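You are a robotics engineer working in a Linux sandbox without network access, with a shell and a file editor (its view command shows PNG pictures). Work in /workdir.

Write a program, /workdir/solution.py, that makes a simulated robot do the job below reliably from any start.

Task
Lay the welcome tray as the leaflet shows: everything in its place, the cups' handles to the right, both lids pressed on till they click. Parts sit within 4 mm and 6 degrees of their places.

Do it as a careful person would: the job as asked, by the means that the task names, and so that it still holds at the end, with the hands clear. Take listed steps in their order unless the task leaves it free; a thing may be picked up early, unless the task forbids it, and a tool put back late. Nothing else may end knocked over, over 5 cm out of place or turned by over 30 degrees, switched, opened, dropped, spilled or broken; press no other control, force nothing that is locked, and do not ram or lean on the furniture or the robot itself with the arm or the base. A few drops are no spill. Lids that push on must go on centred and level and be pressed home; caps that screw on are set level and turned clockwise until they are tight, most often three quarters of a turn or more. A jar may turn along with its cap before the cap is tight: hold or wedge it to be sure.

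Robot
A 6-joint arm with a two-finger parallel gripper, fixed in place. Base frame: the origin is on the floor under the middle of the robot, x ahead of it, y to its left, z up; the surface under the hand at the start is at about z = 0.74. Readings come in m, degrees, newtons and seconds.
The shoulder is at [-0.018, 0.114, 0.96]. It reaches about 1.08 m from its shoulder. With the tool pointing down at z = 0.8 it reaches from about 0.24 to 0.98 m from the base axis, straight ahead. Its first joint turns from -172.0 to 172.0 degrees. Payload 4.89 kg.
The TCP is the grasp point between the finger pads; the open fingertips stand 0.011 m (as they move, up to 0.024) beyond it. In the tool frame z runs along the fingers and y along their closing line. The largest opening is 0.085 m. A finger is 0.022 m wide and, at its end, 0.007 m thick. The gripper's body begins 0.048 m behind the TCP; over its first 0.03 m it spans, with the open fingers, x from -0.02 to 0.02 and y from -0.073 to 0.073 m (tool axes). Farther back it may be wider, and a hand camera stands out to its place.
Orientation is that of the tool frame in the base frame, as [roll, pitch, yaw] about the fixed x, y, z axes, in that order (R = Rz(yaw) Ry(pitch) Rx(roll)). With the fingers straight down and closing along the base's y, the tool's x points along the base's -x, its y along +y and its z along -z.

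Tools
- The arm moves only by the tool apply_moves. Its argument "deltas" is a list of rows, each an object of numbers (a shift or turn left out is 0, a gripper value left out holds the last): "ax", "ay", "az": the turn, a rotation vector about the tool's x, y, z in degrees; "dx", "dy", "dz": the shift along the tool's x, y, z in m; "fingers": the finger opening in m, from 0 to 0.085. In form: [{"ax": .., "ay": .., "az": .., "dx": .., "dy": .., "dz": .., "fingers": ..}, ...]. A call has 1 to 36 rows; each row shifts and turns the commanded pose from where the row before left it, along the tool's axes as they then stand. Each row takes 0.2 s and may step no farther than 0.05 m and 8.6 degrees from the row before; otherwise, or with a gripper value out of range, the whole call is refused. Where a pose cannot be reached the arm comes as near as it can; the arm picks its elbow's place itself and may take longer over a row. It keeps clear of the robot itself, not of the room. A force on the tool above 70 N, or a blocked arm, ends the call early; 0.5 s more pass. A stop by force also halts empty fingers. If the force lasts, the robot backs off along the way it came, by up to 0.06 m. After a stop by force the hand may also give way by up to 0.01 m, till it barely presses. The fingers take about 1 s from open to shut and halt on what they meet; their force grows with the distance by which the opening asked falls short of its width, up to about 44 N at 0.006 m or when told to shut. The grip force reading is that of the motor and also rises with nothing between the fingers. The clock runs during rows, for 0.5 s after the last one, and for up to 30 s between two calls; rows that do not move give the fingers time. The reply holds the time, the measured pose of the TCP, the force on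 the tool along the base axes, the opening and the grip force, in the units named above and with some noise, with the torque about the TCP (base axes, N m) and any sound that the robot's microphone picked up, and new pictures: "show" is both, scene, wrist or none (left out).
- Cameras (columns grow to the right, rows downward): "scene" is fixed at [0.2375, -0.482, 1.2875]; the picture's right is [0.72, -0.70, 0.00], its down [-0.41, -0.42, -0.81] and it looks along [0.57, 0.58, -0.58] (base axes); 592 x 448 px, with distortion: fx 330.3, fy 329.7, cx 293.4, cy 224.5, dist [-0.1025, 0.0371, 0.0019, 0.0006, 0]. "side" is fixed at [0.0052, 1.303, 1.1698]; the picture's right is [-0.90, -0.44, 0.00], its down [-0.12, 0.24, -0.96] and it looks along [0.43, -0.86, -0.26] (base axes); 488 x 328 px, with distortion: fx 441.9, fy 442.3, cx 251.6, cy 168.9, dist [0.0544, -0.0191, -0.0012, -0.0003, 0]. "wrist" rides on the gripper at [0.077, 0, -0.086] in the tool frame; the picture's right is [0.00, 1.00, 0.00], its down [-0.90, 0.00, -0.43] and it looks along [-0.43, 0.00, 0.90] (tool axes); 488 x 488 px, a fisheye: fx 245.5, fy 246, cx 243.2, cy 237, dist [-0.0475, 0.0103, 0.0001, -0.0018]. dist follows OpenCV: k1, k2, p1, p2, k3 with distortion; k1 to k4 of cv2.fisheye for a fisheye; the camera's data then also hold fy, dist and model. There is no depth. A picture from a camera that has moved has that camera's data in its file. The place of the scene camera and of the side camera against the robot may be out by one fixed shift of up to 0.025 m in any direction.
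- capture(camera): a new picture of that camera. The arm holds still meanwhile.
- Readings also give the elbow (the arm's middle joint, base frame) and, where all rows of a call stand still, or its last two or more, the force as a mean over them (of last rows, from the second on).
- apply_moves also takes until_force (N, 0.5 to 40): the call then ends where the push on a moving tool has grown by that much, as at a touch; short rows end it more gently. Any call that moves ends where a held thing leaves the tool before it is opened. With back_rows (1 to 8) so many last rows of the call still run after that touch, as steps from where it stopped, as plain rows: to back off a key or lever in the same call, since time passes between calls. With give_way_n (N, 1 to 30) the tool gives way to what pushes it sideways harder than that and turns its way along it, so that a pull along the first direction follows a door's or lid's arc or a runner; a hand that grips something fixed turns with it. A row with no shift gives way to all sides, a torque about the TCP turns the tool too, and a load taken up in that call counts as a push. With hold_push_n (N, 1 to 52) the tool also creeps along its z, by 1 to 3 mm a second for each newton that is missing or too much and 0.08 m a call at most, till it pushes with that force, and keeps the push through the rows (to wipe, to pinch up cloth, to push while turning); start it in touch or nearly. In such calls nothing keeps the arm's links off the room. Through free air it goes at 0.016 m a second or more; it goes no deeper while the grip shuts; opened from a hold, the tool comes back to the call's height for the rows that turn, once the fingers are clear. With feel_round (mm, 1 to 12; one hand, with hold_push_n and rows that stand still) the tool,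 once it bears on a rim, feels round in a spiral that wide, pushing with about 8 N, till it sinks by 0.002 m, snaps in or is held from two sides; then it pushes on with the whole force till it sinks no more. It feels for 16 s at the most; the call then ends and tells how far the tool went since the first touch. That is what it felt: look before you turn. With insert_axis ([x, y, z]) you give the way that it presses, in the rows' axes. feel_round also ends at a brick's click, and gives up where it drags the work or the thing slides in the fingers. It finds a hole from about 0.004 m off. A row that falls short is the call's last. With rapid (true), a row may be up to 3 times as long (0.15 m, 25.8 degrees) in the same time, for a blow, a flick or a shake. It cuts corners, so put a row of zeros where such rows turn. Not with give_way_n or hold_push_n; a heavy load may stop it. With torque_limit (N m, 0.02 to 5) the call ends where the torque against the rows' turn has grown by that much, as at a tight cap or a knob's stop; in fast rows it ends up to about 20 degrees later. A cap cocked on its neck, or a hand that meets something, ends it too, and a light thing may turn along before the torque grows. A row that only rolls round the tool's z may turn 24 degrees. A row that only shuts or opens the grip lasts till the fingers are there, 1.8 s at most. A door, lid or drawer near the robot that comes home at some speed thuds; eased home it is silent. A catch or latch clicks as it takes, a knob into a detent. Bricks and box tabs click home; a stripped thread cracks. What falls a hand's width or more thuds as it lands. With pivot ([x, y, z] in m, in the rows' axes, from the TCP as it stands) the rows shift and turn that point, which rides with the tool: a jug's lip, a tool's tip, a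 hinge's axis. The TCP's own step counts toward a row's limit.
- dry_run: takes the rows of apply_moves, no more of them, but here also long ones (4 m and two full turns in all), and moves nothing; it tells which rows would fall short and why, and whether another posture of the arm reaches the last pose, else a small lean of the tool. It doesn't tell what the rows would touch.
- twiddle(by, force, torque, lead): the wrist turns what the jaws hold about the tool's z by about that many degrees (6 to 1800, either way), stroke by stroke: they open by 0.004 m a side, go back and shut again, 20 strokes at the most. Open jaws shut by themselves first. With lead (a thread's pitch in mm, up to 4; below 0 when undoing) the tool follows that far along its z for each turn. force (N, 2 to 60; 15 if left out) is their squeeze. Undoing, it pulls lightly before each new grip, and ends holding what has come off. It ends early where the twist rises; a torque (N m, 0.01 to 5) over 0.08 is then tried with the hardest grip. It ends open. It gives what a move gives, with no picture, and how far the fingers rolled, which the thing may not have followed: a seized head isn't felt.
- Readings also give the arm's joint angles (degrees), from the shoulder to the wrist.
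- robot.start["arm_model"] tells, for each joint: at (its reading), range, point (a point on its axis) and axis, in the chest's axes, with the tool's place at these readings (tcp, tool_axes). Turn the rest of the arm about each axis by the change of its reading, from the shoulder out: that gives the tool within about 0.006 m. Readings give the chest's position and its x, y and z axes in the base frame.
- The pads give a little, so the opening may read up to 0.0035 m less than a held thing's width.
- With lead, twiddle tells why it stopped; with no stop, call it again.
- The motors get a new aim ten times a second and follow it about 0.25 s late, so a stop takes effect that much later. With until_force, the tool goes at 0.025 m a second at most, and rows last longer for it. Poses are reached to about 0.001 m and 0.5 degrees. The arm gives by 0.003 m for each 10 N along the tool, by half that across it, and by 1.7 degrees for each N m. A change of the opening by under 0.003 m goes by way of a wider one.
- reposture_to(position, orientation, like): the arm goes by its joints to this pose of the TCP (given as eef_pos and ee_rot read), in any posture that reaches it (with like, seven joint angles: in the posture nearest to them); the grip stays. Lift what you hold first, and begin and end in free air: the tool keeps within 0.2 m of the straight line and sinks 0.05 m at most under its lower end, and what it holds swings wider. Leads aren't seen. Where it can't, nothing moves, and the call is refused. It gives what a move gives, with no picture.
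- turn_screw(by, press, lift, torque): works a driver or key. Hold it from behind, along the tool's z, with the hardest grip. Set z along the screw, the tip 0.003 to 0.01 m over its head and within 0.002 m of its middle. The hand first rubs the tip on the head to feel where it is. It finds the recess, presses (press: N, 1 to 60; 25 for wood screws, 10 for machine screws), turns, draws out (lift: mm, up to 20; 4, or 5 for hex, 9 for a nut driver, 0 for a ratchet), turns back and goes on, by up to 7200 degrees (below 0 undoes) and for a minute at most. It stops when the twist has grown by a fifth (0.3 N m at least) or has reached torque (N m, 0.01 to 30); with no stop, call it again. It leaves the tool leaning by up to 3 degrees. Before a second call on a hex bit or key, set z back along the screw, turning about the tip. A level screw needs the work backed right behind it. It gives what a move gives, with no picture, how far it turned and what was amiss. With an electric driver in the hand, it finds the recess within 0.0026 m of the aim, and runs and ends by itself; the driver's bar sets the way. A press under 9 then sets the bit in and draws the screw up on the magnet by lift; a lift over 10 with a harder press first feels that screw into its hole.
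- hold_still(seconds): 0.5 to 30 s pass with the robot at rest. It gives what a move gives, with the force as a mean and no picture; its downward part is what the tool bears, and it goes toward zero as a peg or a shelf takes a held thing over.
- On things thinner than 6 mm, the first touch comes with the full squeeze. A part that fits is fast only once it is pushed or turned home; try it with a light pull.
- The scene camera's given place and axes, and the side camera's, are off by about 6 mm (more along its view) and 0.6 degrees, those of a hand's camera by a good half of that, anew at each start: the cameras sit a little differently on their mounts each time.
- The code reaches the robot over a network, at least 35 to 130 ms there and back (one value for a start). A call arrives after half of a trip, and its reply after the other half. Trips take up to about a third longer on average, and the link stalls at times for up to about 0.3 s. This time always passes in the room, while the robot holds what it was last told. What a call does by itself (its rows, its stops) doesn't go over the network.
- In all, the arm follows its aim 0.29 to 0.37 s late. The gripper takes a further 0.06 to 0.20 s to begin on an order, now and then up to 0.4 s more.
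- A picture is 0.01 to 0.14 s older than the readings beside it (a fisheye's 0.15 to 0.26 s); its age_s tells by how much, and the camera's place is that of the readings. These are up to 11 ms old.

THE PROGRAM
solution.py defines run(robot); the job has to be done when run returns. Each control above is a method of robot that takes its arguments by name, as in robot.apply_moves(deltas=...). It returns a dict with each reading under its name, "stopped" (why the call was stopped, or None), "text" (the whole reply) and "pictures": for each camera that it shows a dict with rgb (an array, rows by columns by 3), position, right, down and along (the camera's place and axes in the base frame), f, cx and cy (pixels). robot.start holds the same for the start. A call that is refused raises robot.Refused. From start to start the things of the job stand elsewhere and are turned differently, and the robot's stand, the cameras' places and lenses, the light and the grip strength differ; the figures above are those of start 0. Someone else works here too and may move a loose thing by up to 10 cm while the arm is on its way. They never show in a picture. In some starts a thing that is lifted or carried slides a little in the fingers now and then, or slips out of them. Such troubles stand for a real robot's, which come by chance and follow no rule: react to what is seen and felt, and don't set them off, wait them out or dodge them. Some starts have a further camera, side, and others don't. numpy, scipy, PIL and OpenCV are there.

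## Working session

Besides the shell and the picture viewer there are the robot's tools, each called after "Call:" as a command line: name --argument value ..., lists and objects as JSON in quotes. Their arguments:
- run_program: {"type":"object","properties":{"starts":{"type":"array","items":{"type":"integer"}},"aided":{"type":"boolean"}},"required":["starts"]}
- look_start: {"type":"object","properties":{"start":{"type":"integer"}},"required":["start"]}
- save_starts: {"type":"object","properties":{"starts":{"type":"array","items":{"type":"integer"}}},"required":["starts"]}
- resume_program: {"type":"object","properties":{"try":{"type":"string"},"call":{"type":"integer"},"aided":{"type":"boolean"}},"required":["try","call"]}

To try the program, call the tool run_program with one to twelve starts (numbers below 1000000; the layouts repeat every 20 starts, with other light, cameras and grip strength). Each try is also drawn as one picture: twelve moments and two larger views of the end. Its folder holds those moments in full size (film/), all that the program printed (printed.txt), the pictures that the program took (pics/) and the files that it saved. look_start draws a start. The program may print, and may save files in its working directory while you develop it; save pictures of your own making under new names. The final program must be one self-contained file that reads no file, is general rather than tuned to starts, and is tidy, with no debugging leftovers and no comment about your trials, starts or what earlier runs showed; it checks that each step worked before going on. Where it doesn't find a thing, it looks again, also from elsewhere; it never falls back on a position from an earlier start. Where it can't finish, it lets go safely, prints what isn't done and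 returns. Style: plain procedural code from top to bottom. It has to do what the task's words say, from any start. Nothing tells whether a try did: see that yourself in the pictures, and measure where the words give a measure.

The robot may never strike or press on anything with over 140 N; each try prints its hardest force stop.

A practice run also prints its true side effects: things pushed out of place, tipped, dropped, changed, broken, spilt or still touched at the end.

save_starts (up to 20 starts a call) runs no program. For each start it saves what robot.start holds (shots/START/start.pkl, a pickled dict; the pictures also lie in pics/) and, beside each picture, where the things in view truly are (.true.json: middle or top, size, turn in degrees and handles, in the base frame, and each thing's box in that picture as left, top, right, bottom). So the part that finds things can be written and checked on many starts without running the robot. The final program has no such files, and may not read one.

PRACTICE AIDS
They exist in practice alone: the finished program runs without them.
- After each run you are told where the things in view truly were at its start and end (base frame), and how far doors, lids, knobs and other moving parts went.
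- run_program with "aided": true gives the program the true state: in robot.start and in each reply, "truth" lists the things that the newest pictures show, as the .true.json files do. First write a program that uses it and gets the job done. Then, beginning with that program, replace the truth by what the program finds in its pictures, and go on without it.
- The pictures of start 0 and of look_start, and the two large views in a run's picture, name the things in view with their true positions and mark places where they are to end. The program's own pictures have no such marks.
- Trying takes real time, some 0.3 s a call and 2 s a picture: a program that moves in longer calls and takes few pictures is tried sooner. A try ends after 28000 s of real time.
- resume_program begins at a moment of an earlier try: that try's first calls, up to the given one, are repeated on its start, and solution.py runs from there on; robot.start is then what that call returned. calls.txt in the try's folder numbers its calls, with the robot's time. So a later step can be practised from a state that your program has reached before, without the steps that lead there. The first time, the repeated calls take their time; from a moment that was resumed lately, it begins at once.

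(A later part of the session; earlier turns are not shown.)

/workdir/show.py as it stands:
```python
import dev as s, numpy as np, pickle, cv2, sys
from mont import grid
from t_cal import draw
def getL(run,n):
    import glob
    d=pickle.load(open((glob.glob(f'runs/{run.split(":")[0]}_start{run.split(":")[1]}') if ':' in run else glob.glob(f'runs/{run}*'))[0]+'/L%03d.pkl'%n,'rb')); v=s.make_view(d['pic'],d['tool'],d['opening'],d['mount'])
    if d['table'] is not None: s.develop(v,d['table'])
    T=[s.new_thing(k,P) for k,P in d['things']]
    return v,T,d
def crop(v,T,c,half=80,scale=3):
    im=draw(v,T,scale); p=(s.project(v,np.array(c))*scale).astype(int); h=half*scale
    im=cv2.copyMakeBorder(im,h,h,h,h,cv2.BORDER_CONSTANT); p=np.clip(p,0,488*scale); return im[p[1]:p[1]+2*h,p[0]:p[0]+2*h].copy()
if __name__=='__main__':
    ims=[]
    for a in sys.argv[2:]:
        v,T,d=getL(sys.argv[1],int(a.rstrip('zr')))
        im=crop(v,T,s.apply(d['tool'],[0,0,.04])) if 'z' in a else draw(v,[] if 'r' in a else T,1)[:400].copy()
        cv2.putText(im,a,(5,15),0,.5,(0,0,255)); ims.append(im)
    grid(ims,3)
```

Call:
run_program --starts '[0,1,2,3,4,5,6,7,8,9]'

```text
start 0: the program ran to its end; ended at 758 s after 409 calls; force stops 0; side effects: none; picture: runs/013_start0/film.png
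truly, at the start (base frame, m): walnut tray middle [0.59, 0.099, 0.753], turned -87.0 degrees; tea rack middle [0.873, 0.454, 0.758], turned -145.0 degrees; divider middle [0.519, 0.509, 0.771], turned -90.0 degrees; divider middle [0.519, 0.461, 0.771], turned -90.0 degrees; red tea pack middle [0.514, 0.394, 0.776], turned -165.0 degrees; green tea pack middle [0.63, 0.399, 0.776], turned 171.0 degrees; yellow tea pack middle [0.461, 0.606, 0.776], turned -176.0 degrees; brown coffee canister middle [0.686, -0.397, 0.77], turned 34.0 degrees; white sugar canister middle [0.603, -0.275, 0.77], turned -20.0 degrees; teal cup middle [0.644, -0.197, 0.776], turned 2.0 degrees; wood-handled spoon middle [0.482, -0.248, 0.754], turned -90.0 degrees; teal cup middle [0.721, -0.292, 0.776], turned -87.0 degrees; wood-handled spoon middle [0.482, -0.292, 0.754], turned -90.0 degrees; milk portion middle [0.41, 0.426, 0.754], turned -85.0 degrees; milk portion middle [0.398, 0.319, 0.754], turned 155.0 degrees; milk portion middle [0.389, 0.595, 0.754], turned 52.0 degrees
truly, at the end (base frame, m): walnut tray middle [0.59, 0.099, 0.753], turned -87.0 degrees; tea rack middle [0.677, 0.191, 0.766], turned -87.0 degrees; divider middle [0.679, 0.166, 0.779], turned -88.0 degrees; divider middle [0.677, 0.216, 0.779], turned -87.0 degrees; red tea pack middle [0.675, 0.241, 0.788], turned -88.0 degrees; green tea pack middle [0.678, 0.19, 0.788], turned -87.0 degrees; yellow tea pack middle [0.679, 0.141, 0.788], turned 92.0 degrees; brown coffee canister middle [0.682, 0.053, 0.778], turned 66.0 degrees; white sugar canister middle [0.687, -0.032, 0.778], turned 28.0 degrees; teal cup middle [0.509, 0.218, 0.784], turned -87.0 degrees; wood-handled spoon middle [0.521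, 0.135, 0.766], turned -88.0 degrees; teal cup middle [0.518, 0.042, 0.784], turned -88.0 degrees; wood-handled spoon middle [0.533, -0.043, 0.766], turned -86.0 degrees; milk portion middle [0.613, -0.035, 0.762], turned -128.0 degrees; milk portion middle [0.609, 0.055, 0.762], turned 113.0 degrees; milk portion middle [0.605, 0.144, 0.762], turned 10.0 degrees

start 1: the program ran to its end; ended at 790 s after 437 calls; force stops 0; side effects: none; picture: runs/013_start1/film.png
truly, at the start (base frame, m): walnut tray middle [0.581, 0.058, 0.753], turned -89.0 degrees; tea rack middle [0.605, 0.407, 0.758], turned 81.0 degrees; divider middle [0.519, 0.459, 0.771], turned -90.0 degrees; divider middle [0.519, 0.411, 0.771], turned -90.0 degrees; red tea pack middle [0.835, 0.432, 0.776], turned 45.0 degrees; green tea pack middle [0.758, 0.365, 0.776], turned -36.0 degrees; yellow tea pack middle [0.639, 0.564, 0.776], turned -140.0 degrees; brown coffee canister middle [0.59, -0.315, 0.77], turned -122.0 degrees; white sugar canister middle [0.655, -0.212, 0.77], turned -116.0 degrees; teal cup middle [0.775, -0.236, 0.776], turned 167.0 degrees; wood-handled spoon middle [0.482, -0.298, 0.754], turned -90.0 degrees; teal cup middle [0.723, -0.425, 0.776], turned 174.0 degrees; wood-handled spoon middle [0.482, -0.342, 0.754], turned -90.0 degrees; milk portion middle [0.476, 0.519, 0.754], turned -154.0 degrees; milk portion middle [0.396, 0.192, 0.754], turned 120.0 degrees; milk portion middle [0.444, 0.327, 0.754], turned -150.0 degrees
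truly, at the end (base frame, m): walnut tray middle [0.581, 0.058, 0.753], turned -89.0 degrees; tea rack middle [0.669, 0.147, 0.766], turned 91.0 degrees; divider middle [0.67, 0.122, 0.779], turned -89.0 degrees; divider middle [0.669, 0.172, 0.779], turned -88.0 degrees; red tea pack middle [0.668, 0.197, 0.788], turned 91.0 degrees; green tea pack middle [0.669, 0.146, 0.788], turned -179.0 degrees; yellow tea pack middle [0.67, 0.098, 0.788], turned 91.0 degrees; brown coffee canister middle [0.673, 0.009, 0.778], turned -113.0 degrees; white sugar canister middle [0.674, -0.075, 0.778], turned -100.0 degrees; teal cup middle [0.507, 0.003, 0.784], turned -90.0 degrees; wood-handled spoon middle [0.514, 0.097, 0.766], turned -88.0 degrees; teal cup middle [0.503, 0.179, 0.784], turned -92.0 degrees; wood-handled spoon middle [0.515, -0.082, 0.766], turned -89.0 degrees; milk portion middle [0.599, 0.015, 0.762], turned 148.0 degrees; milk portion middle [0.596, 0.194, 0.762], turned 106.0 degrees; milk portion middle [0.6, -0.076, 0.762], turned 159.0 degrees
coffee canister stopped in row 2: the held thing left the tool; the commanded pose is now the measured one
coffee canister it has been moved

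start 2: the program ran to its end; ended at 747 s after 428 calls; force stops 0; side effects: none; picture: runs/013_start2/film.png
truly, at the start (base frame, m): walnut tray middle [0.65, 0.162, 0.753], turned -93.0 degrees; tea rack middle [0.661, 0.481, 0.758], turned -92.0 degrees; divider middle [0.569, 0.559, 0.771], turned -90.0 degrees; divider middle [0.569, 0.511, 0.771], turned -90.0 degrees; red tea pack middle [0.825, 0.494, 0.776], turned 21.0 degrees; green tea pack middle [0.75, 0.418, 0.776], turned -37.0 degrees; yellow tea pack middle [0.617, 0.64, 0.776], turned -10.0 degrees; brown coffee canister middle [0.448, -0.01, 0.77], turned 94.0 degrees; white sugar canister middle [0.78, -0.27, 0.77], turned 37.0 degrees; teal cup middle [0.67, -0.166, 0.776], turned -99.0 degrees; wood-handled spoon middle [0.532, -0.198, 0.754], turned -90.0 degrees; teal cup middle [0.867, -0.151, 0.776], turned -71.0 degrees; wood-handled spoon middle [0.534, -0.243, 0.754], turned -90.0 degrees; milk portion middle [0.75, 0.527, 0.754], turned 121.0 degrees; milk portion middle [0.502, 0.643, 0.754], turned -7.0 degrees; milk portion middle [0.468, 0.197, 0.754], turned -98.0 degrees
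truly, at the end (base frame, m): walnut tray middle [0.65, 0.161, 0.753], turned -93.0 degrees; tea rack middle [0.745, 0.246, 0.766], turned -93.0 degrees; divider middle [0.744, 0.221, 0.779], turned -93.0 degrees; divider middle [0.746, 0.271, 0.779], turned -93.0 degrees; red tea pack middle [0.747, 0.296, 0.788], turned 86.0 degrees; green tea pack middle [0.745, 0.245, 0.788], turned -3.0 degrees; yellow tea pack middle [0.742, 0.196, 0.788], turned -3.0 degrees; brown coffee canister middle [0.738, 0.107, 0.778], turned 106.0 degrees; white sugar canister middle [0.734, 0.023, 0.778], turned 64.0 degrees; teal cup middle [0.581, 0.286, 0.784], turned -94.0 degrees; wood-handled spoon middle [0.586, 0.204, 0.766], turned -93.0 degrees; teal cup middle [0.573, 0.112, 0.784], turned -93.0 degrees; wood-handled spoon middle [0.573, 0.024, 0.766], turned -93.0 degrees; milk portion middle [0.669, 0.206, 0.762], turned 104.0 degrees; milk portion middle [0.664, 0.115, 0.762], turned -56.0 degrees; milk portion middle [0.673, 0.295, 0.762], turned -100.0 degrees

start 3: the program ran to its end; ended at 733 s after 419 calls; force stops 0; side effects: none; picture: runs/013_start3/film.png
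truly, at the start (base frame, m): walnut tray middle [0.646, -0.291, 0.753], turned -89.0 degrees; tea rack middle [0.72, 0.025, 0.758], turned -84.0 degrees; divider middle [0.569, 0.109, 0.771], turned -90.0 degrees; divider middle [0.569, 0.061, 0.771], turned -90.0 degrees; red tea pack middle [0.876, 0.168, 0.776], turned 137.0 degrees; green tea pack middle [0.493, -0.057, 0.776], turned -90.0 degrees; yellow tea pack middle [0.638, 0.0, 0.776], turned -137.0 degrees; brown coffee canister middle [0.64, -0.682, 0.77], turned 180.0 degrees; white sugar canister middle [0.43, -0.437, 0.77], turned -73.0 degrees; teal cup middle [0.833, -0.584, 0.776], turned -101.0 degrees; wood-handled spoon middle [0.532, -0.648, 0.754], turned -90.0 degrees; teal cup middle [0.734, -0.664, 0.776], turned 107.0 degrees; wood-handled spoon middle [0.532, -0.692, 0.754], turned -90.0 degrees; milk portion middle [0.861, 0.016, 0.754], turned -150.0 degrees; milk portion middle [0.487, 0.071, 0.754], turned 114.0 degrees; milk portion middle [0.797, 0.064, 0.754], turned 4.0 degrees
truly, at the end (base frame, m): walnut tray middle [0.646, -0.291, 0.753], turned -89.0 degrees; tea rack middle [0.735, -0.201, 0.766], turned -90.0 degrees; divider middle [0.734, -0.226, 0.779], turned -90.0 degrees; divider middle [0.734, -0.176, 0.779], turned -89.0 degrees; red tea pack middle [0.735, -0.151, 0.788], turned 0.0 degrees; green tea pack middle [0.733, -0.201, 0.788], turned 180.0 degrees; yellow tea pack middle [0.734, -0.252, 0.788], turned -180.0 degrees; brown coffee canister middle [0.737, -0.34, 0.778], turned -149.0 degrees; white sugar canister middle [0.738, -0.426, 0.778], turned -57.0 degrees; teal cup middle [0.569, -0.17, 0.784], turned -89.0 degrees; wood-handled spoon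 middle [0.579, -0.252, 0.766], turned -89.0 degrees; teal cup middle [0.573, -0.346, 0.784], turned -84.0 degrees; wood-handled spoon middle [0.581, -0.432, 0.766], turned -88.0 degrees; milk portion middle [0.663, -0.335, 0.762], turned -179.0 degrees; milk portion middle [0.664, -0.426, 0.762], turned 84.0 degrees; milk portion middle [0.661, -0.155, 0.762], turned -25.0 degrees

start 4: the program ran to its end; ended at 766 s after 429 calls; force stops 0; side effects: none; picture: runs/013_start4/film.png
truly, at the start (base frame, m): walnut tray middle [0.704, 0.131, 0.753], turned -90.0 degrees; tea rack middle [0.705, 0.446, 0.758], turned -94.0 degrees; divider middle [0.619, 0.559, 0.771], turned -90.0 degrees; divider middle [0.619, 0.511, 0.771], turned -90.0 degrees; red tea pack middle [0.806, 0.625, 0.776], turned -171.0 degrees; green tea pack middle [0.725, 0.582, 0.776], turned -111.0 degrees; yellow tea pack middle [0.895, 0.507, 0.776], turned -178.0 degrees; brown coffee canister middle [0.696, -0.315, 0.77], turned -8.0 degrees; white sugar canister middle [0.706, -0.128, 0.77], turned -86.0 degrees; teal cup middle [0.838, -0.158, 0.776], turned 124.0 degrees; wood-handled spoon middle [0.582, -0.198, 0.754], turned -90.0 degrees; teal cup middle [0.896, -0.266, 0.776], turned 168.0 degrees; wood-handled spoon middle [0.582, -0.242, 0.754], turned -90.0 degrees; milk portion middle [0.484, 0.03, 0.754], turned -141.0 degrees; milk portion middle [0.495, 0.174, 0.754], turned -33.0 degrees; milk portion middle [0.804, 0.446, 0.754], turned 40.0 degrees
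truly, at the end (base frame, m): walnut tray middle [0.704, 0.132, 0.753], turned -90.0 degrees; tea rack middle [0.794, 0.219, 0.766], turned -90.0 degrees; divider middle [0.796, 0.194, 0.779], turned -90.0 degrees; divider middle [0.795, 0.244, 0.779], turned -90.0 degrees; red tea pack middle [0.795, 0.269, 0.788], turned -90.0 degrees; green tea pack middle [0.794, 0.219, 0.788], turned -90.0 degrees; yellow tea pack middle [0.796, 0.169, 0.788], turned -90.0 degrees; brown coffee canister middle [0.793, 0.082, 0.778], turned 22.0 degrees; white sugar canister middle [0.794, -0.003, 0.778], turned -71.0 degrees; teal cup middle [0.628, 0.253, 0.784], turned -89.0 degrees; wood-handled spoon middle [0.633, 0.172, 0.766], turned -90.0 degrees; teal cup middle [0.629, 0.079, 0.784], turned -90.0 degrees; wood-handled spoon middle [0.635, -0.008, 0.766], turned -90.0 degrees; milk portion middle [0.72, 0.177, 0.762], turned -126.0 degrees; milk portion middle [0.72, 0.267, 0.762], turned -18.0 degrees; milk portion middle [0.721, 0.088, 0.762], turned 26.0 degrees

start 5: the program ran to its end; ended at 783 s after 426 calls; force stops 0; side effects: none; picture: runs/013_start5/film.png
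truly, at the start (base frame, m): walnut tray middle [0.631, 0.153, 0.753], turned -92.0 degrees; tea rack middle [0.752, 0.484, 0.758], turned -176.0 degrees; divider middle [0.619, 0.559, 0.771], turned -90.0 degrees; divider middle [0.619, 0.511, 0.771], turned -90.0 degrees; red tea pack middle [0.541, 0.566, 0.776], turned 1.0 degrees; green tea pack middle [0.886, 0.573, 0.776], turned 178.0 degrees; yellow tea pack middle [0.583, 0.454, 0.776], turned 151.0 degrees; brown coffee canister middle [0.739, -0.267, 0.77], turned 143.0 degrees; white sugar canister middle [0.545, -0.34, 0.77], turned 157.0 degrees; teal cup middle [0.795, -0.115, 0.776], turned -73.0 degrees; wood-handled spoon middle [0.582, -0.198, 0.754], turned -90.0 degrees; teal cup middle [0.931, -0.227, 0.776], turned -134.0 degrees; wood-handled spoon middle [0.582, -0.242, 0.754], turned -90.0 degrees; milk portion middle [0.851, 0.641, 0.754], turned 83.0 degrees; milk portion middle [0.824, 0.381, 0.754], turned -85.0 degrees; milk portion middle [0.647, 0.389, 0.754], turned 86.0 degrees
truly, at the end (base frame, m): walnut tray middle [0.63, 0.153, 0.753], turned -92.0 degrees; tea rack middle [0.724, 0.237, 0.766], turned -92.0 degrees; divider middle [0.724, 0.213, 0.779], turned -92.0 degrees; divider middle [0.726, 0.262, 0.779], turned -92.0 degrees; red tea pack middle [0.728, 0.287, 0.788], turned 88.0 degrees; green tea pack middle [0.724, 0.237, 0.788], turned -92.0 degrees; yellow tea pack middle [0.589, 0.382, 0.773], turned 88.0 degrees; brown coffee canister middle [0.719, 0.1, 0.778], turned 171.0 degrees; white sugar canister middle [0.715, 0.016, 0.778], turned -175.0 degrees; teal cup middle [0.553, 0.104, 0.784], turned -93.0 degrees; wood-handled spoon middle [0.565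, 0.196, 0.766], turned -92.0 degrees; teal cup middle [0.559, 0.278, 0.784], turned -93.0 degrees; wood-handled spoon middle [0.563, 0.015, 0.766], turned -92.0 degrees; milk portion middle [0.851, 0.641, 0.754], turned 83.0 degrees; milk portion middle [0.648, 0.197, 0.762], turned -87.0 degrees; milk portion middle [0.652, 0.288, 0.762], turned 69.0 degrees
yellow pack it has been moved
yellow pack it was not found
yellow pack it was not found
milk no room to take hold of it
milk no room to take hold of it
milk no room to take hold of it

start 6: the program ran to its end; ended at 777 s after 427 calls; force stops 0; side effects: none; picture: runs/013_start6/film.png
truly, at the start (base frame, m): walnut tray middle [0.579, 0.149, 0.753], turned -91.0 degrees; tea rack middle [0.624, 0.464, 0.758], turned -86.0 degrees; divider middle [0.519, 0.559, 0.771], turned -90.0 degrees; divider middle [0.519, 0.511, 0.771], turned -90.0 degrees; red tea pack middle [0.813, 0.63, 0.776], turned 6.0 degrees; green tea pack middle [0.543, 0.403, 0.776], turned 79.0 degrees; yellow tea pack middle [0.726, 0.562, 0.776], turned -18.0 degrees; brown coffee canister middle [0.755, -0.27, 0.77], turned 141.0 degrees; white sugar canister middle [0.52, -0.355, 0.77], turned -30.0 degrees; teal cup middle [0.745, -0.119, 0.776], turned 174.0 degrees; wood-handled spoon middle [0.482, -0.198, 0.754], turned -90.0 degrees; teal cup middle [0.651, -0.235, 0.776], turned 40.0 degrees; wood-handled spoon middle [0.482, -0.242, 0.754], turned -90.0 degrees; milk portion middle [0.706, 0.647, 0.754], turned -4.0 degrees; milk portion middle [0.465, 0.396, 0.754], turned 129.0 degrees; milk portion middle [0.602, 0.604, 0.754], turned -132.0 degrees
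truly, at the end (base frame, m): walnut tray middle [0.579, 0.149, 0.753], turned -91.0 degrees; tea rack middle [0.669, 0.236, 0.766], turned -90.0 degrees; divider middle [0.669, 0.211, 0.779], turned -90.0 degrees; divider middle [0.669, 0.26, 0.779], turned -91.0 degrees; red tea pack middle [0.669, 0.284, 0.788], turned 89.0 degrees; green tea pack middle [0.668, 0.236, 0.788], turned 180.0 degrees; yellow tea pack middle [0.669, 0.186, 0.788], turned -1.0 degrees; brown coffee canister middle [0.668, 0.097, 0.778], turned 170.0 degrees; white sugar canister middle [0.668, 0.012, 0.778], turned 0.0 degrees; teal cup middle [0.505, 0.271, 0.784], turned -92.0 degrees; wood-handled spoon middle [0.514, 0.189, 0.766], turned -90.0 degrees; teal cup middle [0.503, 0.097, 0.784], turned -91.0 degrees; wood-handled spoon middle [0.515, 0.01, 0.766], turned -91.0 degrees; milk portion middle [0.595, 0.194, 0.762], turned -35.0 degrees; milk portion middle [0.595, 0.014, 0.762], turned 84.0 degrees; milk portion middle [0.598, 0.283, 0.762], turned -163.0 degrees

start 7: the program ran to its end; ended at 827 s after 421 calls; force stops 0; side effects: none; picture: runs/013_start7/film.png
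truly, at the start (base frame, m): walnut tray middle [0.639, 0.199, 0.753], turned -92.0 degrees; tea rack middle [0.671, 0.553, 0.758], turned -92.0 degrees; divider middle [0.569, 0.609, 0.771], turned -90.0 degrees; divider middle [0.569, 0.561, 0.771], turned -90.0 degrees; red tea pack middle [0.829, 0.567, 0.776], turned 130.0 degrees; green tea pack middle [0.826, 0.472, 0.776], turned -3.0 degrees; yellow tea pack middle [0.651, 0.723, 0.776], turned -82.0 degrees; brown coffee canister middle [0.674, -0.237, 0.77], turned -117.0 degrees; white sugar canister middle [0.703, -0.084, 0.77], turned 74.0 degrees; teal cup middle [0.875, -0.091, 0.776], turned 30.0 degrees; wood-handled spoon middle [0.532, -0.148, 0.754], turned -90.0 degrees; teal cup middle [0.813, -0.211, 0.776], turned -116.0 degrees; wood-handled spoon middle [0.532, -0.192, 0.754], turned -90.0 degrees; milk portion middle [0.479, 0.64, 0.754], turned -168.0 degrees; milk portion middle [0.481, 0.573, 0.754], turned 17.0 degrees; milk portion middle [0.458, 0.241, 0.754], turned 61.0 degrees
truly, at the end (base frame, m): walnut tray middle [0.639, 0.199, 0.753], turned -92.0 degrees; tea rack middle [0.733, 0.285, 0.766], turned -92.0 degrees; divider middle [0.732, 0.26, 0.779], turned -92.0 degrees; divider middle [0.735, 0.31, 0.779], turned -92.0 degrees; red tea pack middle [0.735, 0.335, 0.788], turned 178.0 degrees; green tea pack middle [0.734, 0.286, 0.788], turned 88.0 degrees; yellow tea pack middle [0.731, 0.235, 0.788], turned -2.0 degrees; brown coffee canister middle [0.727, 0.147, 0.778], turned -85.0 degrees; white sugar canister middle [0.725, 0.061, 0.778], turned 87.0 degrees; teal cup middle [0.567, 0.322, 0.784], turned -91.0 degrees; wood-handled spoon middle [0.572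, 0.24, 0.766], turned -92.0 degrees; teal cup middle [0.563, 0.148, 0.784], turned -93.0 degrees; wood-handled spoon middle [0.565, 0.061, 0.766], turned -92.0 degrees; milk portion middle [0.654, 0.153, 0.762], turned 145.0 degrees; milk portion middle [0.652, 0.064, 0.762], turned -30.0 degrees; milk portion middle [0.661, 0.333, 0.762], turned 58.0 degrees

start 8: the program ran to its end; ended at 723 s after 402 calls; force stops 0; side effects: wt spoon0 is still touched; picture: runs/013_start8/film.png
truly, at the start (base frame, m): walnut tray middle [0.524, 0.1, 0.753], turned -90.0 degrees; tea rack middle [0.591, 0.37, 0.758], turned -174.0 degrees; divider middle [0.469, 0.509, 0.771], turned -90.0 degrees; divider middle [0.469, 0.461, 0.771], turned -90.0 degrees; red tea pack middle [0.697, 0.45, 0.776], turned 112.0 degrees; green tea pack middle [0.468, 0.343, 0.776], turned -2.0 degrees; yellow tea pack middle [0.788, 0.528, 0.776], turned 141.0 degrees; brown coffee canister middle [0.595, -0.321, 0.77], turned 47.0 degrees; white sugar canister middle [0.555, -0.162, 0.77], turned -90.0 degrees; teal cup middle [0.638, -0.163, 0.776], turned -69.0 degrees; wood-handled spoon middle [0.447, -0.248, 0.754], turned -93.0 degrees; teal cup middle [0.808, -0.256, 0.776], turned -39.0 degrees; wood-handled spoon middle [0.432, -0.292, 0.754], turned -90.0 degrees; milk portion middle [0.47, 0.419, 0.754], turned -13.0 degrees; milk portion middle [0.322, 0.297, 0.754], turned 54.0 degrees; milk portion middle [0.384, 0.394, 0.754], turned -129.0 degrees
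truly, at the end (base frame, m): walnut tray middle [0.523, 0.098, 0.753], turned -89.0 degrees; tea rack middle [0.613, 0.186, 0.766], turned -89.0 degrees; divider middle [0.614, 0.161, 0.779], turned -89.0 degrees; divider middle [0.614, 0.211, 0.779], turned -89.0 degrees; red tea pack middle [0.612, 0.235, 0.788], turned -180.0 degrees; green tea pack middle [0.615, 0.185, 0.788], turned 91.0 degrees; yellow tea pack middle [0.612, 0.135, 0.788], turned -180.0 degrees; brown coffee canister middle [0.614, 0.049, 0.778], turned 78.0 degrees; white sugar canister middle [0.614, -0.037, 0.778], turned -74.0 degrees; teal cup middle [0.448, 0.044, 0.784], turned -91.0 degrees; wood-handled spoon middle [0.459, 0.138, 0.779], turned -90.0 degrees; teal cup middle [0.446, 0.218, 0.784], turned -91.0 degrees; wood-handled spoon middle [0.432, -0.292, 0.754], turned -90.0 degrees; milk portion middle [0.54, 0.143, 0.762], turned -102.0 degrees; milk portion middle [0.538, 0.233, 0.762], turned 39.0 degrees; milk portion middle [0.54, -0.037, 0.762], turned -173.0 degrees
spoon it did not go in

start 9: the program ran to its end; ended at 782 s after 425 calls; force stops 0; side effects: none; picture: runs/013_start9/film.png
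truly, at the start (base frame, m): walnut tray middle [0.678, 0.0, 0.753], turned 179.0 degrees; tea rack middle [0.709, 0.389, 0.758], turned -98.0 degrees; divider middle [0.619, 0.459, 0.771], turned -90.0 degrees; divider middle [0.619, 0.411, 0.771], turned -90.0 degrees; red tea pack middle [0.967, 0.309, 0.776], turned -52.0 degrees; green tea pack middle [0.831, 0.348, 0.776], turned 163.0 degrees; yellow tea pack middle [0.756, 0.241, 0.776], turned 125.0 degrees; brown coffee canister middle [0.721, -0.204, 0.77], turned 64.0 degrees; white sugar canister middle [0.635, -0.42, 0.77], turned -31.0 degrees; teal cup middle [0.821, -0.228, 0.776], turned -155.0 degrees; wood-handled spoon middle [0.582, -0.298, 0.754], turned -90.0 degrees; teal cup middle [0.801, -0.379, 0.776], turned -11.0 degrees; wood-handled spoon middle [0.582, -0.342, 0.754], turned -90.0 degrees; milk portion middle [0.516, 0.516, 0.754], turned -173.0 degrees; milk portion middle [0.653, 0.221, 0.754], turned -9.0 degrees; milk portion middle [0.701, 0.56, 0.754], turned 29.0 degrees
truly, at the end (base frame, m): walnut tray middle [0.678, 0.0, 0.753], turned 179.0 degrees; tea rack middle [0.763, -0.091, 0.766], turned 178.0 degrees; divider middle [0.739, -0.09, 0.779], turned 178.0 degrees; divider middle [0.789, -0.091, 0.779], turned 179.0 degrees; red tea pack middle [0.812, -0.093, 0.788], turned -91.0 degrees; green tea pack middle [0.764, -0.092, 0.788], turned 179.0 degrees; yellow tea pack middle [0.714, -0.089, 0.788], turned 88.0 degrees; brown coffee canister middle [0.627, -0.088, 0.778], turned 78.0 degrees; white sugar canister middle [0.541, -0.086, 0.778], turned -17.0 degrees; teal cup middle [0.799, 0.073, 0.784], turned 178.0 degrees; wood-handled spoon middle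 [0.718, 0.054, 0.766], turned 179.0 degrees; teal cup middle [0.626, 0.075, 0.784], turned 179.0 degrees; wood-handled spoon middle [0.538, 0.071, 0.766], turned 178.0 degrees; milk portion middle [0.542, -0.013, 0.762], turned 111.0 degrees; milk portion middle [0.811, -0.02, 0.762], turned -85.0 degrees; milk portion middle [0.754, 0.486, 0.754], turned 29.0 degrees
```

```bash
cd /workdir
for i in 0 1 2 3 4 5 6 7 8 9; do echo "== $i"; grep -E 'SLID|LOST|!!|FOUND|FEEL|lower False|thud|Trace' runs/013_start$i/log.txt | cut -c1-260; done
```

```text
== 0
  L18 in hand 0.68>0.72 SLID [-0.2, 0.6, -0.6] [1.7, 0.2, 0.2]
  lower False off seat [-0.3, -0.7, 30.6]
  L23 in hand 0.66>0.69 SLID [-0.2, -1.0, -0.7] [-0.6, 0.1, 0.3]
== 1
  lower False off seat [-0.1, 0.1, 32.0]
    #166 t332 [0.5895, -0.3144, 0.8341] F [0.5, 0.3, 0.9] op 0.0402 0.0 | stopped in row 2: the held thing left the tool; the commanded pose is now the measured one LOST
!! coffee canister stopped in row 2: the held thing left the tool; the commanded pose is now the measured one
  L39 FOUND coffee canister [-3.9, 5.8, -45.0] [0.0, 0.0, 0.0] [586.3, -308.7, 740.0]
!! coffee canister it has been moved
  L82 in hand 0.66>0.74 SLID [0.4, 0.0, 0.9] [1.2, 0.1, -0.4]
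  lower False off seat [0.7, 0.4, 5.3]
  lower False off seat [0.2, -0.1, 5.0]
    FEEL [0.4883, -0.0822, 0.7854] stopped in row 30: it sank and bears again, or is held from two sides; the commanded pose is now the measured one
== 2
  L18 in hand 0.81>0.85 SLID [0.4, -1.5, 0.0] [-0.3, -0.2, -0.1]
  lower False off seat [0.1, 0.9, 30.6]
  lower False off seat [-0.6, -0.7, 32.1]
    FEEL [0.7436, 0.2212, 0.8141] stopped in row 30: it sank and bears again, or is held from two sides; the commanded pose is now the measured one
  L79 in hand 0.57>0.70 SLID [-0.2, 1.1, 2.3] [-0.4, -0.0, 0.3]
  lower False off seat [0.4, 0.3, 3.1]
  lower False off seat [0.7, 0.3, 3.1]
    FEEL [0.56, 0.2045, 0.786] stopped in row 29: it sank and bears again, or is held from two sides; the commanded pose is now the measured one
  lower False off seat [0.1, 0.0, 5.2]
  lower False off seat [-0.1, -0.5, 4.9]
    FEEL [0.5467, 0.0251, 0.7863] stopped in row 30: it sank and bears again, or is held from two sides; the commanded pose is now the measured one
== 3
  L18 in hand 0.60>0.66 SLID [0.1, -1.7, -0.5] [-2.5, -0.0, -0.5]
  lower False off seat [-1.1, -0.0, 29.7]
  L23 in hand 0.48>0.54 SLID [-0.3, -1.8, -4.7] [-0.5, 0.2, 0.3]
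  L79 in hand 0.63>0.71 SLID [0.3, 0.4, 2.0] [2.0, 0.1, -0.4]
  lower False off seat [0.2, -1.0, 7.2]
  L80 in hand 0.64>0.68 SLID [0.1, -0.3, -0.0] [3.0, 0.0, -0.0]
  lower False off seat [0.4, -0.0, 5.6]
  lower False off seat [0.3, 0.1, 5.4]
    FEEL [0.5609, -0.4328, 0.7859] stopped in row 30: it sank and bears again, or is held from two sides; the commanded pose is now the measured one
== 4
  lower False off seat [-0.9, 1.4, 31.4]
  lower False off seat [-0.3, 0.6, 32.1]
    FEEL [0.7941, 0.2442, 0.8134] stopped in row 27: it sank and bears again, or is held from two sides; the commanded pose is now the measured one
  lower False off seat [-0.4, 0.6, 31.9]
  lower False off seat [-0.4, 0.6, 31.5]
    FEEL [0.7961, 0.1923, 0.8123] stopped in row 30: it sank and bears again, or is held from two sides; the commanded pose is now the measured one
  L80 in hand 0.61>0.70 SLID [0.0, 3.6, -0.6] [2.6, -0.0, -0.2]
  lower False off seat [0.3, 0.1, 4.9]
  lower False off seat [0.0, 0.6, 5.5]
    FEEL [0.6089, -0.0072, 0.7863] stopped in row 30: it sank and bears again, or is held from two sides; the commanded pose is now the measured one
== 5
  lower False off seat [0.7, -0.5, 31.5]
  lower False off seat [0.3, -0.7, 29.8]
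  L32 in hand 0.63>0.69 SLID [-0.1, 1.3, -1.0] [4.7, 0.1, 0.0]
  L34 FOUND yellow pack [-58.3, -30.6, 0.0] [0.0, -0.0, -13.5] [580.8, 388.1, 740.0]
!! yellow pack it has been moved
!! yellow pack it was not found
!! yellow pack it was not found
!! milk no room to take hold of it
!! milk no room to take hold of it
!! milk no room to take hold of it
  lower False off seat [0.5, 0.5, 5.3]
  L86 in hand 0.66>0.73 SLID [-0.2, -2.2, 3.6] [2.0, -0.0, 0.3]
  lower False off seat [-0.0, -0.9, 3.7]
  lower False off seat [0.7, -0.4, 3.7]
    FEEL [0.5368, 0.0152, 0.7858] chest axes: [[1.0, 0.0, 0.0], [0.0, 1.0, -0.0001], [0.0, 0.0001, 1.0]]
== 6
  lower False off seat [-0.5, -0.9, 31.7]
  lower False off seat [-0.3, 0.6, 31.1]
    FEEL [0.6692, 0.2593, 0.8137] stopped in row 26: it sank and bears again, or is held from two sides; the commanded pose is now the measured one
  lower False off seat [-0.5, 0.2, 30.8]
  L76 in hand 0.52>0.60 SLID [-0.3, -0.1, -5.4] [-0.1, 1.2, 0.5]
  L80 in hand 0.60>0.69 SLID [0.2, -0.7, 2.8] [4.4, -0.0, -0.5]
  L84 in hand 0.65>0.70 SLID [-0.1, -3.3, 3.6] [-0.4, -0.0, 0.1]
  lower False off seat [-0.1, -0.5, 4.2]
  lower False off seat [0.7, -1.0, 3.7]
    FEEL [0.4894, 0.0111, 0.7826] stopped in row 30: it sank and bears again, or is held from two sides; the commanded pose is now the measured one
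== 7
  lower False off seat [0.8, 0.2, 31.7]
  lower False off seat [-0.0, 0.3, 31.9]
    FEEL [0.7328, 0.3097, 0.813] stopped in row 30: it sank and bears again, or is held from two sides; the commanded pose is now the measured one
== 8
  lower False off seat [0.5, 0.5, 31.9]
  L79 in hand 0.37>0.68 SLID [-0.4, 10.6, 4.5] [-2.7, -0.1, 0.6]
  lower False off seat [0.5, -0.0, 14.7]
  lower False off seat [0.1, 0.8, 14.7]
    FEEL [0.4135, 0.1443, 0.7891] chest axes: [[1.0, 0.0, 0.0001], [0.0, 1.0, 0.0], [-0.0001, 0.0, 1.0]]
  lower False off seat [0.3, 0.3, 14.4]
    FEEL [0.4205, 0.1498, 0.7898] stopped in row 30: it sank and bears again, or is held from two sides; the commanded pose is now the measured one
!! spoon it did not go in
== 9
  L18 in hand 0.75>0.89 SLID [-0.6, -1.3, -0.3] [0.8, 0.4, 1.1]
  L22 in hand 0.67>0.78 SLID [-0.7, -1.9, -2.1] [0.2, 0.5, 0.8]
  lower False off seat [-1.1, -0.3, 53.0]
  L31 in hand 0.69>0.77 SLID [0.1, 2.7, 1.1] [3.0, -0.1, -0.0]
  L79 in hand 0.63>0.72 SLID [0.1, -3.7, 3.1] [3.0, 0.0, -0.1]
  lower False off seat [0.2, -0.2, 3.8]
  lower False off seat [-0.6, -1.2, 3.7]
    FEEL [0.7181, 0.0805, 0.7842] chest axes: [[1.0, 0.0, 0.0], [0.0, 1.0, 0.0001], [0.0, -0.0001, 1.0]]
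  lower False off seat [1.1, -0.0, 5.2]
  lower False off seat [0.4, -0.4, 5.1]
    FEEL [0.5387, 0.0975, 0.7853] stopped in row 20: it sank and bears again, or is held from two sides; the commanded pose is now the measured one
```

```bash
cd /workdir && grep -A14 'STEP yellow' runs/013_start5/log.txt | head -24 | cut -c1-200; echo; grep -A7 'STEP milk' runs/013_start9/log.txt | cut -c1-160 | grep -E 'STEP|plan|locate'; echo; grep -A22 'STEP spoon' runs/013_start2/log.txt | cut -c1-160; head -1 runs/013_start*/log.txt | grep stock
```

```text
STEP yellow pack #145 t280
  plan cost 0.2 lean 0 rolls -31 -84 at [0.0, 0.0, 64.3] open 0.058 from [582.8, 454.0, 740.0]
  L34 locate yellow pack 0.09 [0.0, 0.0, 0.0] [0.0, 0.0, 0.0]
  L34 FOUND yellow pack [-58.3, -30.6, 0.0] [0.0, -0.0, -13.5] [580.8, 388.1, 740.0]
!! yellow pack it has been moved
STEP yellow pack #150 t289
  plan cost 0.2 lean 0 rolls -22 -84 at [0.0, 0.0, 64.3] open 0.058 from [580.8, 388.1, 740.0]
  L35 locate yellow pack 0.41 [0.0, -0.0, 0.0] [0.0, 0.0, 0.0]
!! yellow pack it was not found
STEP yellow pack #162 t316
  plan cost 0.2 lean 0 rolls -22 -84 at [0.0, 0.0, 64.3] open 0.058 from [580.8, 388.1, 740.0]
  L39 locate yellow pack 0.41 [0.0, -0.0, 0.0] [0.0, 0.0, 0.0]
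!! yellow pack it was not found
STEP coffee canister #175 t348
  plan cost 0.0 lean 0 rolls -2 -1 at [0.0, 0.0, 49.1] open 0.064 from [739.6, -267.3, 740.0]
  L43 locate coffee canister 0.72 [0.0, 0.1, -0.0] [-0.0, 0.0, -0.0]
    #182 t363 [0.7396, -0.2674, 0.7894] F [-0.1, -0.3, -0.4] op 0.0477 40.0 |  
  L45 in hand 0.82>0.82 
    #191 t378 [0.7199, 0.0997, 0.7974] F [-0.1, 0.0, 0.0] op 0.0477 39.6 | touch 
  lower True off seat [0.7, -0.2, 0.0]
  L46 locate coffee canister 0.79 [0.1, -0.3, 0.0] [0.0, -0.0, 0.0]
STEP sugar canister #196 t384
  plan cost 0.0 lean 0 rolls -3 6 at [0.0, 0.0, 49.1] open 0.064 from [545.4, -339.4, 740.0]
  L47 locate sugar canister 0.85 [0.5, -0.2, 0.0] [-0.0, -0.0, -0.0]

STEP milk #242 t447
  plan cost 0.6 lean 0 rolls -7 50 at [0.0, 0.0, 35.9] open 0.053 from [653.2, 220.7, 740.0]
  L53 locate milk 0.92 [0.4, 0.2, -0.0] [-0.0, 0.0, 0.0]
  L56 locate milk 0.90 [0.2, -1.1, 0.0] [-0.0, -0.0, 0.0]
STEP milk #263 t481
  plan cost 0.6 lean 0 rolls 5 48 at [0.0, 0.0, 35.9] open 0.053 from [565.1, 323.3, 740.0]
  L57 locate milk 0.93 [0.4, 0.3, -0.0] [-0.0, 0.0, 0.0]
  L60 locate milk 0.93 [0.4, 0.5, 0.0] [0.0, -0.0, 0.0]
STEP milk #283 t516
  plan cost 0.5 lean 0 rolls 2 31 at [0.0, 0.0, 35.9] open 0.053 from [701.4, 559.6, 740.0]
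  L61 locate milk 0.92 [0.1, -0.1, -0.0] [-0.0, 0.0, 0.0]
  L64 locate milk 0.08 [0.0, 0.0, 0.0] [0.0, 0.0, 0.0]
STEP milk #305 t556
  plan cost 0.5 lean 0 rolls 7 29 at [0.0, 0.0, 35.9] open 0.053 from [515.9, 515.9, 740.0]
  L65 locate milk 0.93 [0.3, 0.1, -0.0] [-0.0, 0.0, -0.0]
  L68 locate milk 0.93 [-0.4, -0.1, 0.0] [-0.0, 0.0, -0.0]

STEP spoon #369 t646
  plan cost 2.0 lean 0 rolls -40 11 at [0.0, -26.0, 24.0] open 0.028 from [532.5, -198.1, 750.0]
  L77 locate spoon 0.87 [-0.2, -0.5, 0.0] [0.0, 0.0, -0.4]
    #377 t662 [0.5061, -0.1978, 0.774] F [0.1, -0.6, -0.2] op 0.012 27.1 |  
  L79 in hand 0.57>0.70 SLID [-0.2, 1.1, 2.3] [-0.4, -0.0, 0.3]
    #386 t678 [0.559, 0.2068, 0.7861] F [-0.2, -0.3, 1.7] op 0.012 26.9 | touch 
  lower False off seat [0.4, 0.3, 3.1]
  L80 in hand 0.68>0.68 
    #392 t685 [0.5597, 0.2063, 0.7861] F [0.2, -0.8, 1.0] op 0.012 27.0 | touch 
  lower False off seat [0.7, 0.3, 3.1]
    #393 t691 [0.56, 0.2045, 0.786] F [0.0, 0.3, 0.6] op 0.012 27.3 | stopped in row 29: it sank and bears again, or is held from two sides; the commanded pose 
    FEEL [0.56, 0.2045, 0.786] stopped in row 29: it sank and bears again, or is held from two sides; the commanded pose is now the measured one
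  L81 locate spoon 0.87 [1.0, 2.1, 0.0] [0.0, -0.0, -0.2]
STEP spoon #398 t697
  plan cost 0.7 lean 0 rolls -44 -10 at [0.0, -26.0, 24.0] open 0.028 from [532.6, -242.1, 750.0]
  L82 locate spoon 0.87 [0.5, 2.5, -0.0] [-0.0, 0.0, -0.1]
    #406 t711 [0.5088, -0.2424, 0.7737] F [-0.3, -0.3, 0.3] op 0.012 29.8 |  
  L84 in hand 0.72>0.72 
    #414 t722 [0.5499, 0.0274, 0.7904] F [-1.7, -1.6, 1.0] op 0.012 29.9 | touch 
  lower False off seat [0.1, 0.0, 5.2]
  L85 in hand 0.71>0.71 
    #420 t729 [0.5499, 0.0271, 0.7901] F [0.4, 0.2, 0.7] op 0.012 30.5 | touch 
  lower False off seat [-0.1, -0.5, 4.9]
    #421 t738 [0.5467, 0.0251, 0.7863] F [0.1, 1.8, 0.8] op 0.012 30.1 | stopped in row 30: it sank and bears again, or is held from two sides; the commanded po
    FEEL [0.5467, 0.0251, 0.7863] stopped in row 30: it sank and bears again, or is held from two sides; the commanded pose is now the measured one
  L86 locate spoon 0.91 [2.1, -2.7, 0.0] [0.0, -0.0, -0.2]
stock #28 tr83 le73 re82 gr85 ye79 cu74 cu80 co84 su86 mi86 mi72 mi76 mi78 ra77 li78 li76 di72 sp76 di0 di0 sp0 sp0 [-2.3, 1.5, 2.0] [-0.1, 0.0, 0.2]
stock #28 tr71 le73 re84 gr81 ye79 cu74 cu74 co78 su77 mi83 mi83 mi86 mi83 ra73 li78 li75 di68 sp77 di0 di0 sp0 sp0 [4.0, 1.2, -8.5] [-0.2, -0.1, -0.2]
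stock #27 tr81 le70 re77 gr81 ye83 cu71 cu79 co77 su81 mi85 mi86 mi82 mi80 ra76 li79 li74 di73 sp76 di0 di0 sp0 sp0 [-4.9, 2.6, 0.1] [-0.4, 0.1, -0.0]
stock #26 tr84 le71 re86 gr80 ye84 cu80 cu80 co82 su81 mi84 mi88 mi84 mi87 ra74 li79 li77 di75 sp80 di0 di0 sp0 sp0 [0.9, -0.5, 2.6] [-0.3, -0.2, 0.1]
stock #26 tr80 le78 re82 gr75 ye83 cu75 cu79 co80 su84 mi86 mi87 mi85 mi86 ra76 li79 li74 di74 sp75 di0 di0 sp0 sp0 [1.0, 2.0, 3.1] [-0.3, 0.4, 0.3]
stock #27 tr85 le73 re77 gr83 ye84 cu80 cu77 co79 su86 mi87 mi84 mi82 mi76 ra77 li75 li72 di76 sp79 di0 di0 sp0 sp0 [-1.4, 1.9, 0.7] [0.3, -0.1, -0.1]
stock #26 tr70 le75 re83 gr77 ye78 cu73 cu73 co80 su86 mi85 mi80 mi81 mi85 ra75 li80 li75 di70 sp75 di0 di0 sp0 sp0 [-1.7, 0.6, -8.4] [0.0, 0.4, -0.0]
stock #31 tr79 le73 re86 gr85 ye85 cu76 cu77 co79 su79 mi83 mi80 mi82 mi80 ra74 li82 li70 di70 sp77 di0 di0 sp0 sp0 [-1.0, 0.3, -2.6] [0.6, 0.4, 0.2]
stock #28 tr83 le68 re85 gr79 ye86 cu78 cu77 co80 su84 mi84 mi82 mi82 mi79 ra75 li82 li78 di70 sp67 di0 di0 sp0 sp0 [-0.7, -1.3, 2.2] [0.1, -0.2, 0.2]
stock #26 tr79 le72 re86 gr73 ye87 cu77 cu78 co81 su85 mi88 mi87 mi86 mi90 ra77 li81 li74 di76 sp76 di0 di0 sp0 sp0 [-0.1, 2.2, -2.2] [-0.4, 0.3, 0.2]
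```

View /workdir/runs/013_start9/film.png

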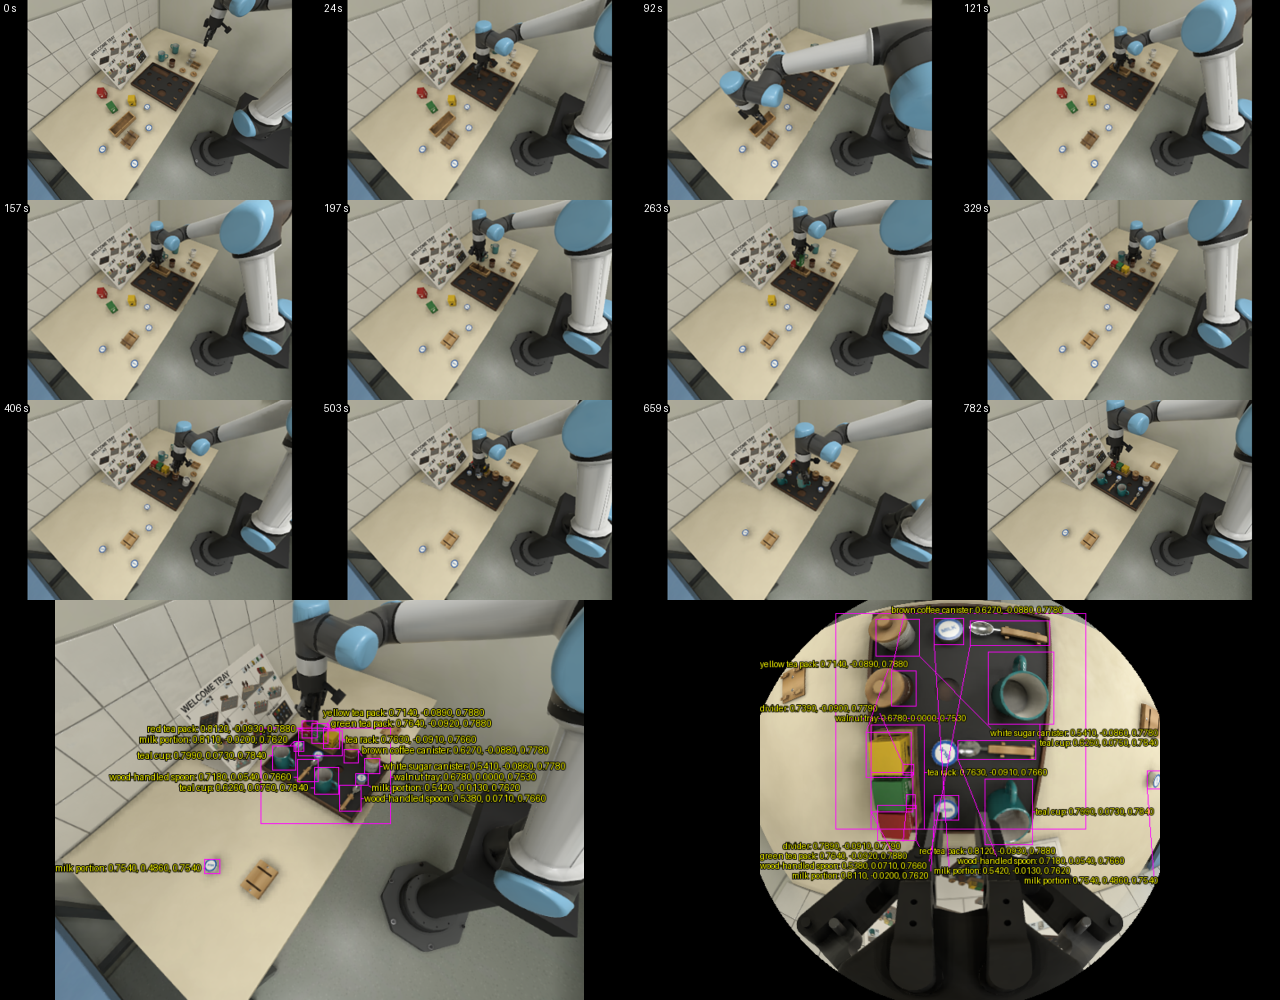

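```bash
cd /workdir && export OMP_NUM_THREADS=1 && python3 show.py 013:5 30 34r 35r 35 36r 38r
```

```text
(no output)
```

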